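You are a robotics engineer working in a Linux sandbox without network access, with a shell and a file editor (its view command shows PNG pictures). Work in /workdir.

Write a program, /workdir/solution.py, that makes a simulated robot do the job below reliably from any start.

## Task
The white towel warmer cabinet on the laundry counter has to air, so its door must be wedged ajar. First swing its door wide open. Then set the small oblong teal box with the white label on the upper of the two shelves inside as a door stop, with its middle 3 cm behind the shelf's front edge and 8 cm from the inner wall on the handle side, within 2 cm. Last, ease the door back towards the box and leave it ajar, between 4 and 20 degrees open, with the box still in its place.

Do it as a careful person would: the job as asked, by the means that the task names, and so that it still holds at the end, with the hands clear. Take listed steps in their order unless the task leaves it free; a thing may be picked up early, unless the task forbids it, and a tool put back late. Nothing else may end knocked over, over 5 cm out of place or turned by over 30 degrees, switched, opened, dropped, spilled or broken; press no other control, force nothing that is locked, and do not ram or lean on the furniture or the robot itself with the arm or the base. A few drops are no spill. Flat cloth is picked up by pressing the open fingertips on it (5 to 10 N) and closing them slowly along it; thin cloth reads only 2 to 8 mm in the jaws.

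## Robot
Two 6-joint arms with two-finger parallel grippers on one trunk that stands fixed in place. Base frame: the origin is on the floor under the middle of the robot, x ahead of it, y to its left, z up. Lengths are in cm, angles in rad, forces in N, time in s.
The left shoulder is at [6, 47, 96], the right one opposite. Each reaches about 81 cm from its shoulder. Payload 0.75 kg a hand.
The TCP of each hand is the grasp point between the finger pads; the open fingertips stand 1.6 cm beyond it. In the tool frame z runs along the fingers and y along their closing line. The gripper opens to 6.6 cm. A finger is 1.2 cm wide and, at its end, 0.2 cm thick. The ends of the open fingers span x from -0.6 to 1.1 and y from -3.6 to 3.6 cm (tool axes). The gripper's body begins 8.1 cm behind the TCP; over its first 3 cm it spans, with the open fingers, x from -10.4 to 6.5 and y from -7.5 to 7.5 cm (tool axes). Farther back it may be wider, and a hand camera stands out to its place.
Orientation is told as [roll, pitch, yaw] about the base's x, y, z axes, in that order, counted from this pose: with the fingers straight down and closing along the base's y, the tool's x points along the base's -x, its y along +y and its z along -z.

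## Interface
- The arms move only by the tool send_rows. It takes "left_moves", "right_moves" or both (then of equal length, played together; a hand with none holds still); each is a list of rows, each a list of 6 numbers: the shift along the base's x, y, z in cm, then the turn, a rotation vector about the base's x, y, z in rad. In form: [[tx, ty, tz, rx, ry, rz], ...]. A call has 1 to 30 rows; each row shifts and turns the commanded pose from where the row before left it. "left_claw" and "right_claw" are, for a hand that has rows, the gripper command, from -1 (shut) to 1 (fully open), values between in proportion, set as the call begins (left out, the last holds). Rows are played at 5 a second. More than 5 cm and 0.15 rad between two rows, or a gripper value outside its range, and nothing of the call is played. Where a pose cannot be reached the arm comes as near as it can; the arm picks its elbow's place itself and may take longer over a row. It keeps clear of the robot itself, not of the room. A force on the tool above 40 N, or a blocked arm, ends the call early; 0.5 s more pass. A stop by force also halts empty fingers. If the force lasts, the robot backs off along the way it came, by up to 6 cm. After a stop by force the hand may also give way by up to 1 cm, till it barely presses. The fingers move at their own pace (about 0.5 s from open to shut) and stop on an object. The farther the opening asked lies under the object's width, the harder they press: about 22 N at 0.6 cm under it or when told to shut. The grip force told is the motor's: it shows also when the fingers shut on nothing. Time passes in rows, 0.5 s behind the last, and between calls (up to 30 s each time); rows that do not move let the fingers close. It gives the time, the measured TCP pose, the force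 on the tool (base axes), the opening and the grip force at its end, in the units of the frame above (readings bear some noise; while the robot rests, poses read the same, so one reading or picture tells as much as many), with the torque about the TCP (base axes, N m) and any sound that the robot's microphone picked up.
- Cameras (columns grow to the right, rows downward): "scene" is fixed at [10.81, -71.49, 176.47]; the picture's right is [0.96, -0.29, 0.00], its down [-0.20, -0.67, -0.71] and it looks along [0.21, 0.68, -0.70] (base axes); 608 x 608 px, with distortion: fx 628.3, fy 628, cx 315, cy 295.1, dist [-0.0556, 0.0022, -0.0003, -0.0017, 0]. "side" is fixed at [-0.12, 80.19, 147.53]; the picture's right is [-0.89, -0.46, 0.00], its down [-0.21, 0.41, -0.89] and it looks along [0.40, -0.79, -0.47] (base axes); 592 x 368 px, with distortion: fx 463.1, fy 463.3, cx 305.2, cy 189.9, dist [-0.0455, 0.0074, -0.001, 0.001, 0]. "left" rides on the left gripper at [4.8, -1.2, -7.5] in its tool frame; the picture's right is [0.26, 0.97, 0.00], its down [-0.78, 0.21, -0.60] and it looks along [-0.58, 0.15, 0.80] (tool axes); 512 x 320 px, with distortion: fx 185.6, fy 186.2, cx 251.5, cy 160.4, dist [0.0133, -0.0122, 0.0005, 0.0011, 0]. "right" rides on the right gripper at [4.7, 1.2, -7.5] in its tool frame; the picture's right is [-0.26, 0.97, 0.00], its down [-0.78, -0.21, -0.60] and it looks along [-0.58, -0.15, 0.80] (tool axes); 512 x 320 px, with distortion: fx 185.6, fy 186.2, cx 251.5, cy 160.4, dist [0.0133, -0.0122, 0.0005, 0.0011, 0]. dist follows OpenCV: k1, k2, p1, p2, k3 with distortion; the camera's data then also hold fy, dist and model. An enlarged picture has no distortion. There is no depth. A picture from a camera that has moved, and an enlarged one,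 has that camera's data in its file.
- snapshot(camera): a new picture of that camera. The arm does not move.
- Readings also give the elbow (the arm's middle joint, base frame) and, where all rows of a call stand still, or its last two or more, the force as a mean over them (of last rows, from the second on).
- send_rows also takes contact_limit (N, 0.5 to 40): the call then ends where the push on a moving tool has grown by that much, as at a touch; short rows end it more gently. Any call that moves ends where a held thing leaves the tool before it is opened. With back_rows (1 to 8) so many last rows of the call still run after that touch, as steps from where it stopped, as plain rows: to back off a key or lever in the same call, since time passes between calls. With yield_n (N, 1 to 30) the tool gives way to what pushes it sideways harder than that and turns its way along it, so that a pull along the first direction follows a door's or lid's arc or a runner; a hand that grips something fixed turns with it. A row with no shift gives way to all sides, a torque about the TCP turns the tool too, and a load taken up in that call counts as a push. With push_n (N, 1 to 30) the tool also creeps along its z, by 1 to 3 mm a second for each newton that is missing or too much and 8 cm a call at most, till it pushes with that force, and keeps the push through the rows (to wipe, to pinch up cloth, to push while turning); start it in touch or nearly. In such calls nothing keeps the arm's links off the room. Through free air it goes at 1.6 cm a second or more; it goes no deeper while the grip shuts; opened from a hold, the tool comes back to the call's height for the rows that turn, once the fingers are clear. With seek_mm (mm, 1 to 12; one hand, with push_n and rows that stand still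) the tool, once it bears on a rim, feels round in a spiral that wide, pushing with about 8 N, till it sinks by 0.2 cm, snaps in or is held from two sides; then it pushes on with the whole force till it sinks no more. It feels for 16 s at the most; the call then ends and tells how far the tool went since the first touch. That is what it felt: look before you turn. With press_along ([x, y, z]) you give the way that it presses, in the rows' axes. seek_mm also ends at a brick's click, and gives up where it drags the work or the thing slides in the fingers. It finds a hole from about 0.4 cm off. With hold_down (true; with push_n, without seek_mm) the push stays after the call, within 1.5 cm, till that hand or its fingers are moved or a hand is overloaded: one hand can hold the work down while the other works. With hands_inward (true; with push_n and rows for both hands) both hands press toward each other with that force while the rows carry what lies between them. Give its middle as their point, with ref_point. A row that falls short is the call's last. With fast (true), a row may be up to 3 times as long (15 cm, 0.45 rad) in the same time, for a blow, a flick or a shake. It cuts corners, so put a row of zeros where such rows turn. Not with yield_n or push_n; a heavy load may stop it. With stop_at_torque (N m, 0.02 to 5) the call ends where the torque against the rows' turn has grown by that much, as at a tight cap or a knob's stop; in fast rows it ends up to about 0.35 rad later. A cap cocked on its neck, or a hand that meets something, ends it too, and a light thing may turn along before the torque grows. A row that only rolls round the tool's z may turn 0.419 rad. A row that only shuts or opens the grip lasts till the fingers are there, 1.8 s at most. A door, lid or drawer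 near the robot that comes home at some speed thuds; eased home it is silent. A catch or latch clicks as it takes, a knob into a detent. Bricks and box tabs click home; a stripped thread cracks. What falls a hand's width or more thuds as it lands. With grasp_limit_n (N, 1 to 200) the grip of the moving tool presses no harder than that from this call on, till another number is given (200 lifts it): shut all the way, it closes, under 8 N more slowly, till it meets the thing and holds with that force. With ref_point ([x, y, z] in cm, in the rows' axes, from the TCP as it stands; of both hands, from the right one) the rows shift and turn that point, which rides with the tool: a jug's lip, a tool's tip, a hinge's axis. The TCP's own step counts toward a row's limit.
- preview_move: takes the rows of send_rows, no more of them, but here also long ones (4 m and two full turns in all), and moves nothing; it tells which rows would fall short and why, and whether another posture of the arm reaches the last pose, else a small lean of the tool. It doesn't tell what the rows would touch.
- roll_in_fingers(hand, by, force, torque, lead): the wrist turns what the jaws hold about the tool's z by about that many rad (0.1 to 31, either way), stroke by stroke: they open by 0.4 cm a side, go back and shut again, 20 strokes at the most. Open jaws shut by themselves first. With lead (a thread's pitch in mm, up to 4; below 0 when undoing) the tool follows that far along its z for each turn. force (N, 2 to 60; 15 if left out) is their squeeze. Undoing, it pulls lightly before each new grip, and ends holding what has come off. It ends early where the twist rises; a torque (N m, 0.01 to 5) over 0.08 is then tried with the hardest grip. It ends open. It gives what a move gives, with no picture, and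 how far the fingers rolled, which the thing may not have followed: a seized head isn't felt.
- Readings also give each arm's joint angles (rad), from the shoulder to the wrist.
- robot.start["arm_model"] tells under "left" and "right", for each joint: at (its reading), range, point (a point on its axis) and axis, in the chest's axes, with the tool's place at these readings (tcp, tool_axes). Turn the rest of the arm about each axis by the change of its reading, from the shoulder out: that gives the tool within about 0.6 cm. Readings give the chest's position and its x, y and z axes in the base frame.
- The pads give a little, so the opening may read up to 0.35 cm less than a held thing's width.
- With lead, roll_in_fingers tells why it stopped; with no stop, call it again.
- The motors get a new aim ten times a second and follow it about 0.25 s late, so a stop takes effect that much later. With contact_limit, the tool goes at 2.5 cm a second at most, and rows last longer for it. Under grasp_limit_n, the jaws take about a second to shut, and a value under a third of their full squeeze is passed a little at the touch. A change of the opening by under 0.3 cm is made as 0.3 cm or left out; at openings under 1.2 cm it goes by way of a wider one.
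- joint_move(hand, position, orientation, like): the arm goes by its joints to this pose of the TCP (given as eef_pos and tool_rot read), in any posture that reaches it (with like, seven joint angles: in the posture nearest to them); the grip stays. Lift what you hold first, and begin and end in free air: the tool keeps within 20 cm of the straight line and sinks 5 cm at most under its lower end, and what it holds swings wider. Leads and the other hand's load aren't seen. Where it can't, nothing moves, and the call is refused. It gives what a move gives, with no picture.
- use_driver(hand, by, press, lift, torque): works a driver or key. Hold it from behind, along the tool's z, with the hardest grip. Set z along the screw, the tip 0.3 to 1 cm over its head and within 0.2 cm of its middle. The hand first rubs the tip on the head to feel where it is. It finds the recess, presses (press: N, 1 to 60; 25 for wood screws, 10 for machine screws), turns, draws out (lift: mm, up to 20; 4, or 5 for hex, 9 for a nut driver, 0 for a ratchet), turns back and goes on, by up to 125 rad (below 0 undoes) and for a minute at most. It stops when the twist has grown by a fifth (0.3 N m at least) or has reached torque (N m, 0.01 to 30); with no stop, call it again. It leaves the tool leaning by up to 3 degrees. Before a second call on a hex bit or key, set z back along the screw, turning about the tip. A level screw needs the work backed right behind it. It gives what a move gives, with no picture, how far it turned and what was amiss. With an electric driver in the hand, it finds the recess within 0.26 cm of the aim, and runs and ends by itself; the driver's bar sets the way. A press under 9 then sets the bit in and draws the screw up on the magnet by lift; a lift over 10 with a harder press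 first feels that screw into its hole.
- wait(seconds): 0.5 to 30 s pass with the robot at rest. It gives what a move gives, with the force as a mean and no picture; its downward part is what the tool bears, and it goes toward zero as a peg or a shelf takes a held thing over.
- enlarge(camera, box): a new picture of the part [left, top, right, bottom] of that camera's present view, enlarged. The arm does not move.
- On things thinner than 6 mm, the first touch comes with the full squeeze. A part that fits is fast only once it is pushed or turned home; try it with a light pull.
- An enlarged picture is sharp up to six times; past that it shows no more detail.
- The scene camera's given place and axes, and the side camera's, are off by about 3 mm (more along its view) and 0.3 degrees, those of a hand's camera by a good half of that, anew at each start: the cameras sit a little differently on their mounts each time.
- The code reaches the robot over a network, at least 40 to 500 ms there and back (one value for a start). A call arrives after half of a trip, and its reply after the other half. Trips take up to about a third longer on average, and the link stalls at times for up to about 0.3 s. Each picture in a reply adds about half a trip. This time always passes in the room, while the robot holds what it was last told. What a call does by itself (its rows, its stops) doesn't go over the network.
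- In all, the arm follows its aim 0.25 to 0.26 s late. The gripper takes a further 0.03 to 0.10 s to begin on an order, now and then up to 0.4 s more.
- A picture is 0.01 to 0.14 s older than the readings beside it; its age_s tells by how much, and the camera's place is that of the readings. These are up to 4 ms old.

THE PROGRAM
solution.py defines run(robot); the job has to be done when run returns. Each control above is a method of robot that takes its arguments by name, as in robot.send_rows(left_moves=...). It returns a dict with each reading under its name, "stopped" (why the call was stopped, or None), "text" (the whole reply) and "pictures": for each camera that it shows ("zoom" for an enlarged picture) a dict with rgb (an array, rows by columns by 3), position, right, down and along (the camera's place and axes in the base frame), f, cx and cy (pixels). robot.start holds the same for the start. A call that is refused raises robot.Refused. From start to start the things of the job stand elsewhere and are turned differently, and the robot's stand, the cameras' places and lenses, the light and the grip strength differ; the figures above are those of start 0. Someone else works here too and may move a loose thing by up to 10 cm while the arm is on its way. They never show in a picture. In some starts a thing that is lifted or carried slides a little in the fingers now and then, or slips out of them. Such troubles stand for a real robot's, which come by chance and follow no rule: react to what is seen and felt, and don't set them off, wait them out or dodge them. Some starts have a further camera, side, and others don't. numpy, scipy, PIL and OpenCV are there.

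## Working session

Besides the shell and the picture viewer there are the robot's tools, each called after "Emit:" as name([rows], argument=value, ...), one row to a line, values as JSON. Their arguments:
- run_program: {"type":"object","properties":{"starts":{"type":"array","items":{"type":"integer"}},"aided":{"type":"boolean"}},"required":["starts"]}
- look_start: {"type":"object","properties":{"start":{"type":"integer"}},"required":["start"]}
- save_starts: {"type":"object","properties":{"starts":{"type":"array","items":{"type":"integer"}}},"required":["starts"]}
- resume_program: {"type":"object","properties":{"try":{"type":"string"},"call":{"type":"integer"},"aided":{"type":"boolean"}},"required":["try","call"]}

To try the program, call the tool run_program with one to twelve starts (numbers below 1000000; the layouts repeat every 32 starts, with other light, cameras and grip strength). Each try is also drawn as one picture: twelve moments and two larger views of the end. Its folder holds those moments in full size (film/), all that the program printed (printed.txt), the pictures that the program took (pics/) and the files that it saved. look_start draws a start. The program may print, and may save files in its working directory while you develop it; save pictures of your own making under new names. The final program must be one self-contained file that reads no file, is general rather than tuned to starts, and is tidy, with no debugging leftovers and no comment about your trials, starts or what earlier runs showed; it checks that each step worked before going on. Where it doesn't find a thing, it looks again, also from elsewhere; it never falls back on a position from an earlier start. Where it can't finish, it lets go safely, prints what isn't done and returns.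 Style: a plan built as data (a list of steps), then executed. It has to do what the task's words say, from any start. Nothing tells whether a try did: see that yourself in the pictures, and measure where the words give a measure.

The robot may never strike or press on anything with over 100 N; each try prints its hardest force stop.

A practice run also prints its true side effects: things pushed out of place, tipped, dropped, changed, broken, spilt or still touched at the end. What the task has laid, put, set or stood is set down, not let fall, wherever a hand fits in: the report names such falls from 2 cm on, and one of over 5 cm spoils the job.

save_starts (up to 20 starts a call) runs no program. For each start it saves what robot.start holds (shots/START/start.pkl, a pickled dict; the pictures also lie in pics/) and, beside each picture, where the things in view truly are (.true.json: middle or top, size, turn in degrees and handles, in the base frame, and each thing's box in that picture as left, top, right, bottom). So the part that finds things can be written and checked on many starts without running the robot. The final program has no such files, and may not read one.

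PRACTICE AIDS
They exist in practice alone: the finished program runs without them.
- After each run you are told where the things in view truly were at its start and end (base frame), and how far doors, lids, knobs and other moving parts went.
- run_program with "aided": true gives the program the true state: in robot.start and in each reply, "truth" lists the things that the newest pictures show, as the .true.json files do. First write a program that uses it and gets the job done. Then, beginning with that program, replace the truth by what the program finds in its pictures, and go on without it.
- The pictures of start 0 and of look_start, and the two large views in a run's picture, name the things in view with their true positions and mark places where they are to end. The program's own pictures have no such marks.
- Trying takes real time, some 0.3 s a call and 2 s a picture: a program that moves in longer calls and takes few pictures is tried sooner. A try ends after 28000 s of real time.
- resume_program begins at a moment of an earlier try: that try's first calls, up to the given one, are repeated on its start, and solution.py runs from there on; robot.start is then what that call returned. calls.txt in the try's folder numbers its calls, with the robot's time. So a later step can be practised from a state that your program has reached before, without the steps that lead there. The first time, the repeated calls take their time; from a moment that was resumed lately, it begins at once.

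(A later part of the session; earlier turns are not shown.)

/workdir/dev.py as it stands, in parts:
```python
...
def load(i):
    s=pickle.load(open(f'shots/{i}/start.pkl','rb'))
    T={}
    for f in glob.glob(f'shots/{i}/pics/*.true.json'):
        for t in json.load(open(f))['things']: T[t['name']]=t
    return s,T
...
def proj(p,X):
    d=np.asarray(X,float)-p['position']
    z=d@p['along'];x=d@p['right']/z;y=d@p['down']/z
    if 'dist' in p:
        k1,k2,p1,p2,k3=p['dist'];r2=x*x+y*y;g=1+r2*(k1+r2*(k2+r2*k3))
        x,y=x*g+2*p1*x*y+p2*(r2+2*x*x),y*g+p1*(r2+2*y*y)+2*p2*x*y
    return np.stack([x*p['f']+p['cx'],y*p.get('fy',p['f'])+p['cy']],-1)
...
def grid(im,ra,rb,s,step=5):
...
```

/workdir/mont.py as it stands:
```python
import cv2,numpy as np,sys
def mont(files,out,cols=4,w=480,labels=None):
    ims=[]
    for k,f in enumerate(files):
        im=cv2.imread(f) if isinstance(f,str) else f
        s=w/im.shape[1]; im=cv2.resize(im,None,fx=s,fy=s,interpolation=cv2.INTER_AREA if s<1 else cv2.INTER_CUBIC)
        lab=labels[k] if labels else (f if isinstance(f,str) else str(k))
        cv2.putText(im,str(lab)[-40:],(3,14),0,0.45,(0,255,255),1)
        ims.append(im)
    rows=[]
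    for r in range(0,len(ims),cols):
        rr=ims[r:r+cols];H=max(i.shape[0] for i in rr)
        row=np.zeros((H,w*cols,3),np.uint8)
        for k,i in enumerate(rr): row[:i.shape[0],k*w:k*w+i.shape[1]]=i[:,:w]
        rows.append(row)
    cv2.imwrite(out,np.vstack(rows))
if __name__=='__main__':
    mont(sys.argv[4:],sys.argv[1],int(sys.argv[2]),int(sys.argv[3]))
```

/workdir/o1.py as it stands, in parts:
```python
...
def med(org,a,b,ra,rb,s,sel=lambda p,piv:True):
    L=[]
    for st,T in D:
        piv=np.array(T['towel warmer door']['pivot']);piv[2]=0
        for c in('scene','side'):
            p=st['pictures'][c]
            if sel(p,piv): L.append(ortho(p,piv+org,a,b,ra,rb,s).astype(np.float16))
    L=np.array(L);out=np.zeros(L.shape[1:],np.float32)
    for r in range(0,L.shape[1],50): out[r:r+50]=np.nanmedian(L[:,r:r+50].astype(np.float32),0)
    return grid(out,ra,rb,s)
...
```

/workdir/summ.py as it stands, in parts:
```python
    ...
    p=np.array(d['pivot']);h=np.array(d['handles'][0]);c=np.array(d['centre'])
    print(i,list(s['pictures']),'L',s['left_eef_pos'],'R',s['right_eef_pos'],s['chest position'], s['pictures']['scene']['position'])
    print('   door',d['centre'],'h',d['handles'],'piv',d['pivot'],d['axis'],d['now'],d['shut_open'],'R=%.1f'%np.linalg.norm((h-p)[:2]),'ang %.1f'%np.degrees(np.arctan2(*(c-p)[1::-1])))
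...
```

View /workdir/v/a.png

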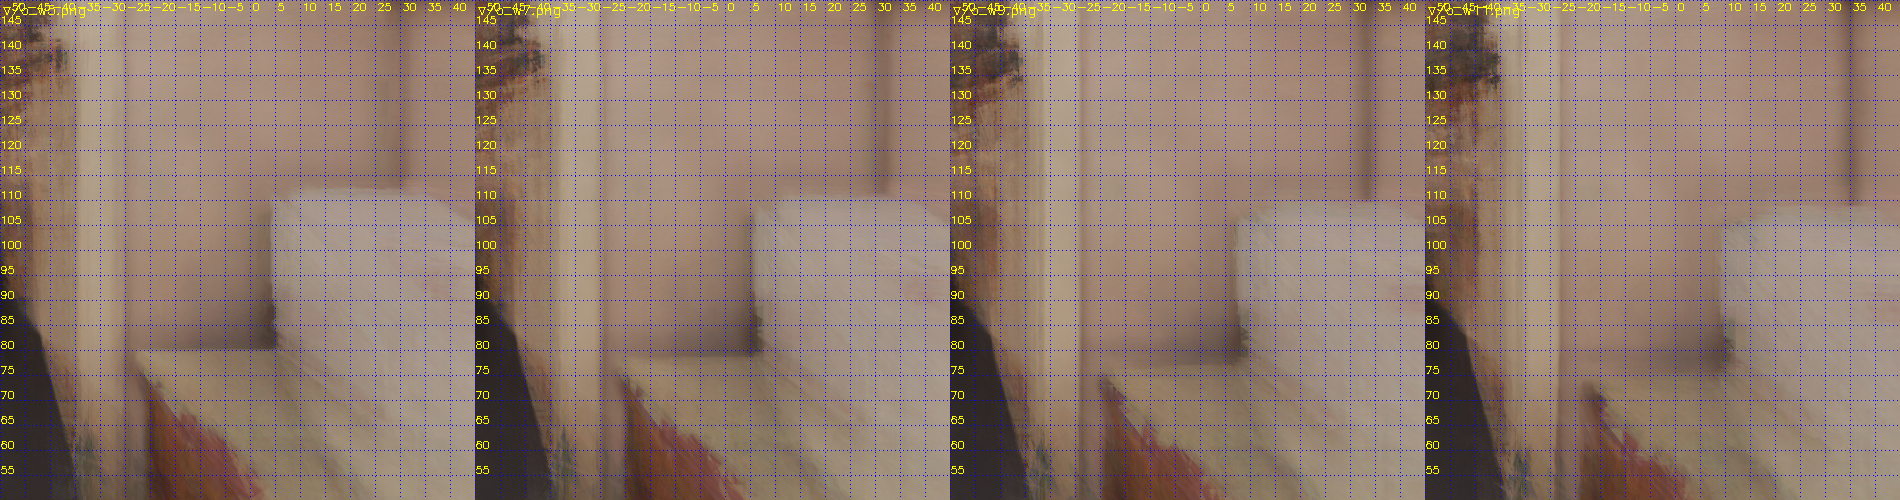

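View /workdir/v/b.png

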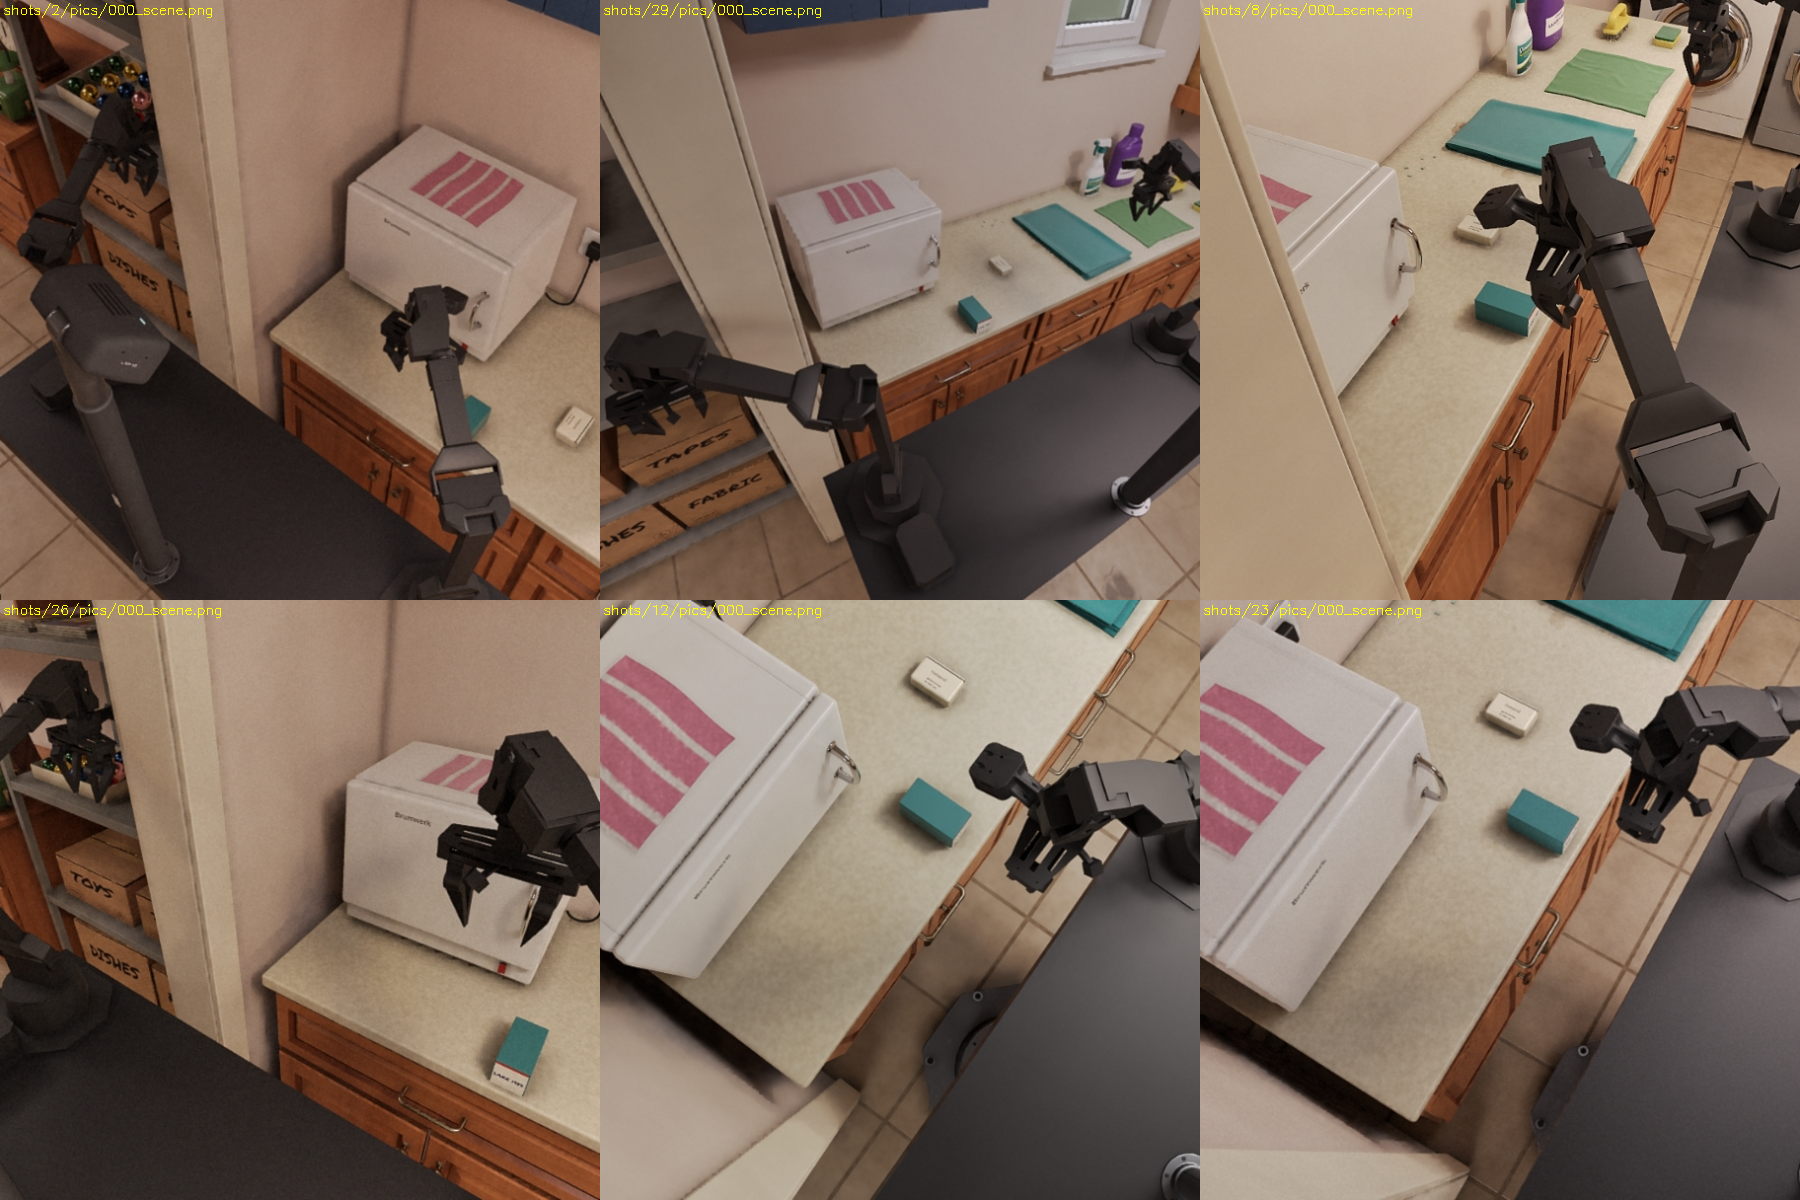

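```bash
cd /workdir && cat > o3.py <<'E'
from dev import *
D=[load(i) for i in range(32)]
s=8;ru=(45,-60);rv=(45,-50)
V,U=np.meshgrid(np.arange(rv[0],rv[1],-1/s),np.arange(ru[0],ru[1],-1/s))
def acc(zs):
  A=np.zeros(U.shape);N=np.zeros(U.shape)
  for st,T in D:
    piv=np.array(T['towel warmer door']['pivot'])
    for c in('scene','side'):
        p=st['pictures'][c]
        g=np.log(cv2.GaussianBlur(p['rgb'].astype(np.float32).mean(2),(0,0),0.8)+10)
        gx=cv2.Sobel(g,cv2.CV_32F,1,0)/8;gy=cv2.Sobel(g,cv2.CV_32F,0,1)/8
        S=np.zeros(U.shape,np.float32);n=np.zeros(U.shape,np.float32)
        a=proj(p,np.stack([U+piv[0],V+piv[1],U*0+zs[0]],-1));b=proj(p,np.stack([U+piv[0],V+piv[1],U*0+zs[-1]],-1))
        d=b-a;d/=np.linalg.norm(d,axis=-1,keepdims=True)
        for z in zs:
            uv=proj(p,np.stack([U+piv[0],V+piv[1],U*0+z],-1)).astype(np.float32)
            ok=(uv[...,0]>0)&(uv[...,1]>0)&(uv[...,0]<g.shape[1]-1)&(uv[...,1]<g.shape[0]-1)
            e=cv2.remap(gx,uv[...,0],uv[...,1],1)*d[...,1]-cv2.remap(gy,uv[...,0],uv[...,1],1)*d[...,0]
            S+=np.clip(e,-.02,.02)*ok;n+=ok
        w=n>3
        A+=np.abs(S)/np.maximum(n,1)*w;N+=w
  return A/(N+3)
A=acc(np.linspace(90,135,10))
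im=np.repeat((A/A.max()*255)[...,None],3,2)
cv2.imwrite('v/a.png',grid(im,rv,ru,s))
E
time python3 o3.py
```

```text
real	0m14.012s
user	0m15.151s
sys	0m0.529s
```

View /workdir/v/a.png

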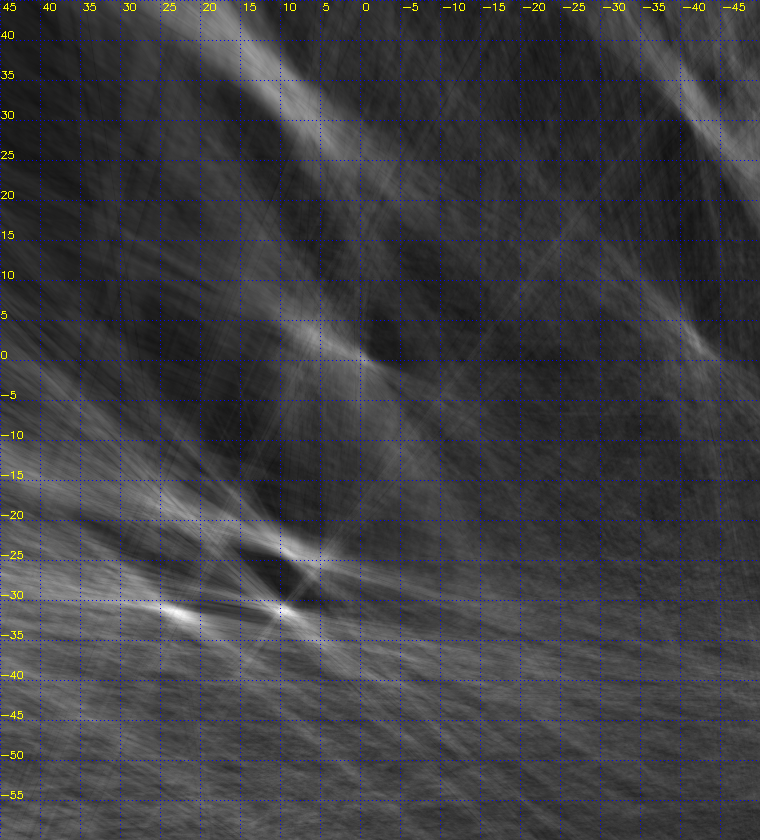

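```bash
cd /workdir && cat > o4.py <<'E'
from dev import *
from mont import mont
import itertools
def wire(p,piv,b,sc=1):
    im=cv2.resize(p['rgb'][:,:,::-1],None,fx=sc,fy=sc)
    def cub(lo,hi,col):
        for ax in range(3):
            o=[a for a in range(3) if a!=ax]
            for c in itertools.product(*[(lo[a],hi[a]) for a in o]):
                X=np.zeros((12,3));X[:,ax]=np.linspace(lo[ax],hi[ax],12);X[:,o]=c
                ok=((X-p['position'])@p['along'])/np.linalg.norm(X-p['position'],axis=1)>0.45
                if ok.sum()>1: cv2.polylines(im,[(proj(p,X[ok])*sc*16).astype(np.int32)],False,col,1,cv2.LINE_AA,4)
    cub(piv+[0,-41.8,87],piv+[2.8,0,115],(255,0,0))
    cub(np.array(b)-[5.5,2.8,2.75],np.array(b)+[5.5,2.8,2.75],(0,0,255))
    return im
ims=[];labs=[]
for i in (0,1,2,3,4,5,6,7,8,9,10,11):
    s,T=load(i);piv=np.array(T['towel warmer door']['pivot']);piv[2]=0
    c='left' if piv[1]>30 else 'right'
    ims.append(wire(s['pictures'][c],piv,T['slide box']['centre']));labs.append(f'{i} {c}')
mont(ims,'v/a.png',3,600,labs)
for i in range(32):
    s,T=load(i)
    print(i,[(c,p['rgb'].shape[:2],p['f'],p['model']) for c,p in s['pictures'].items()],s['pictures']['side']['position'])
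E
python3 o4.py | head -12
```

```text
0 [('scene', (608, 608), 628.3, 'radial'), ('right', (320, 512), 185.6, 'radial'), ('left', (320, 512), 185.6, 'radial'), ('side', (368, 592), 463.1, 'radial')] [-1.2000e-01  8.0190e+01  1.4753e+02]
1 [('scene', (608, 608), 778.0, 'radial'), ('right', (320, 512), 185.6, 'radial'), ('left', (320, 512), 185.6, 'radial'), ('side', (368, 592), 491.0, 'radial')] [ -23.77 -192.89  142.63]
2 [('scene', (608, 608), 778.0, 'radial'), ('right', (320, 512), 185.6, 'radial'), ('left', (320, 512), 185.6, 'radial'), ('side', (368, 592), 491.0, 'radial')] [ -57.48 -115.02  141.02]
3 [('scene', (608, 608), 741.8, 'radial'), ('right', (320, 512), 185.6, 'radial'), ('left', (320, 512), 185.6, 'radial'), ('side', (368, 592), 378.0, 'radial')] [ 10.37 -72.29 121.69]
4 [('scene', (608, 608), 778.0, 'radial'), ('right', (320, 512), 185.6, 'radial'), ('left', (320, 512), 185.6, 'radial'), ('side', (368, 592), 491.0, 'radial')] [-56.18 -59.71 127.58]
5 [('scene', (608, 608), 778.0, 'radial'), ('right', (320, 512), 185.6, 'radial'), ('left', (320, 512), 185.6, 'radial'), ('side', (368, 592), 491.0, 'radial')] [-33.52  57.39 131.59]
6 [('scene', (608, 608), 511.5, 'radial'), ('right', (320, 512), 185.6, 'radial'), ('left', (320, 512), 185.6, 'radial'), ('side', (368, 592), 491.0, 'radial')] [ -85.51 -214.79  194.36]
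7 [('scene', (608, 608), 778.0, 'radial'), ('right', (320, 512), 185.6, 'radial'), ('left', (320, 512), 185.6, 'radial'), ('side', (368, 592), 491.0, 'radial')] [  6.67 -96.93 126.05]
8 [('scene', (608, 608), 641.8, 'radial'), ('right', (320, 512), 185.6, 'radial'), ('left', (320, 512), 185.6, 'radial'), ('side', (368, 592), 491.0, 'radial')] [-71.27 120.41 146.13]
9 [('scene', (608, 608), 535.1, 'radial'), ('right', (320, 512), 185.6, 'radial'), ('left', (320, 512), 185.6, 'radial'), ('side', (368, 592), 491.0, 'radial')] [ -2.25  85.33 130.44]
10 [('scene', (608, 608), 529.3, 'radial'), ('right', (320, 512), 185.6, 'radial'), ('left', (320, 512), 185.6, 'radial'), ('side', (368, 592), 491.0, 'radial')] [ -21.24 -188.22  163.13]
11 [('scene', (608, 608), 778.0, 'radial'), ('right', (320, 512), 185.6, 'radial'), ('left', (320, 512), 185.6, 'radial'), ('side', (368, 592), 452.7, 'radial')] [-24.35 -40.16 131.47]
```

View /workdir/v/a.png

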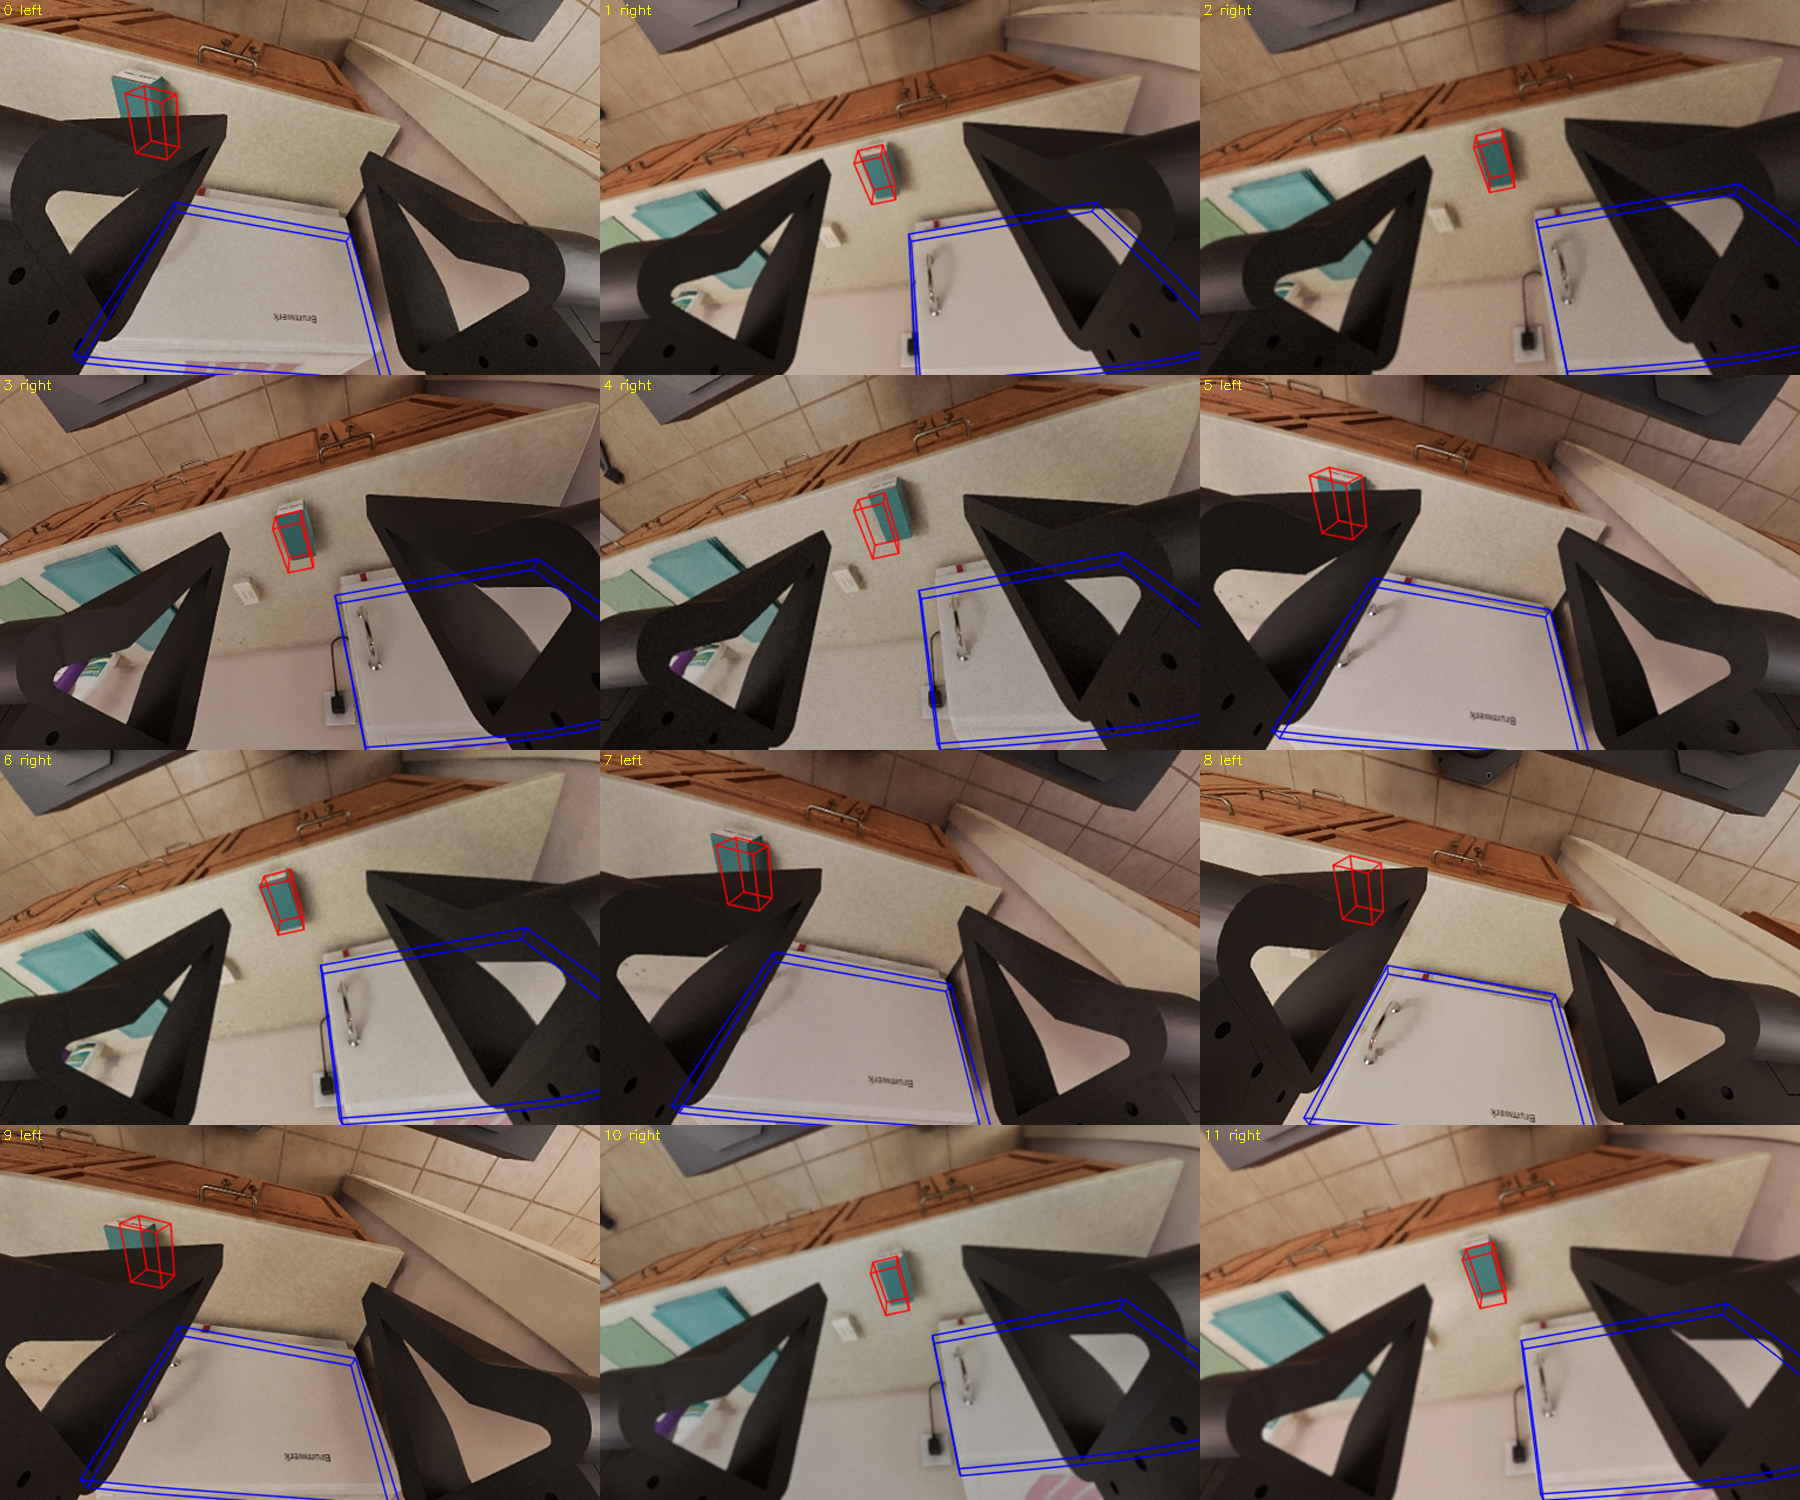

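```bash
cd /workdir && cat > o5.py <<'E'
from dev import *
from mont import mont
from scipy.spatial.transform import Rotation as Ro
Rz=lambda a:Ro.from_euler('z',a).as_matrix()
Ry=lambda a:Ro.from_euler('y',a).as_matrix()
def frames(q,side):
    sg=-1 if side=='left' else 1
    S=np.array([6,-47*sg,96.]);R1=Rz(sg*q[0]);R2=R1@Ry(q[1]);E=S+R2@[6,0,30];R3=R2@Ry(q[3]);W=E+R3@[0,0,30]
    R4=R3@Rz(sg*q[4]);R5=R4@Ry(q[5]);R6=R5@Rz(sg*q[6]);return dict(base=(S,np.eye(3)),upper=(S,R2),fore=(E,R3),wrist=(W,R5),tool=(W+R6@[0,0,20],R6))
D=[load(i) for i in range(32)]
s=D[0][0]
for side in('left','right'): print(frames(s[side+'_joint angles'],side)['tool'][0],s[side+'_eef_pos'])
rng=dict(upper=((-12,14),(-10,10),(-12,38)),fore=((-10,10),(-10,10),(-8,36)),tool=((-16,12),(-12,12),(-26,4)))
ims=[]
for name,r in rng.items():
    ax=[np.arange(a,b,.4) for a,b in r];G=np.stack(np.meshgrid(*ax,indexing='ij'),-1);sh=G.shape[:3];G=G.reshape(-1,3)
    A=np.zeros(len(G));N=np.zeros(len(G))
    for st,T in D:
        for c in('scene','side'):
            p=st['pictures'][c];hsv=cv2.cvtColor(cv2.GaussianBlur(p['rgb'],(0,0),.7),cv2.COLOR_RGB2HSV).astype(int)
            ch=p['rgb'].max(2).astype(int)-p['rgb'].min(2)
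            m=(hsv[...,2]<115)&(ch<28)
            for side in('left','right'):
                o,R=frames(st[side+'_joint angles'],side)[name]
                X=o+G@R.T;uv=np.round(proj(p,X)).astype(int)
                d=X-p['position']
                ok=(uv[:,0]>=0)&(uv[:,1]>=0)&(uv[:,0]<m.shape[1])&(uv[:,1]<m.shape[0])&(d@p['along']>0.7*np.linalg.norm(d,axis=1))
                A[ok]+=m[uv[ok,1],uv[ok,0]];N+=ok
    P=(A/np.maximum(N,1)).reshape(sh)
    for k in(1,0):
        im=np.clip((P.max(k).T-.55)/.35,0,1)*255
        im=cv2.resize(im,None,fx=6,fy=6,interpolation=cv2.INTER_NEAREST)
        ims.append(grid(np.repeat(im[...,None],3,2),r[1-k],r[2],15))
H=max(i.shape[0] for i in ims)
cv2.imwrite('v/a.png',np.hstack([np.pad(i,((0,H-i.shape[0]),(0,5),(0,0))) for i in ims]))
E
time python3 o5.py
```

```text
[ 27.95313081  21.75658827 116.4081157 ] [27.94, 21.8, 116.41]
[ 30.06609911 -46.96216097 115.87027178] [30.03, -46.95, 115.87]
real	0m12.465s
user	0m23.494s
sys	0m0.945s
```

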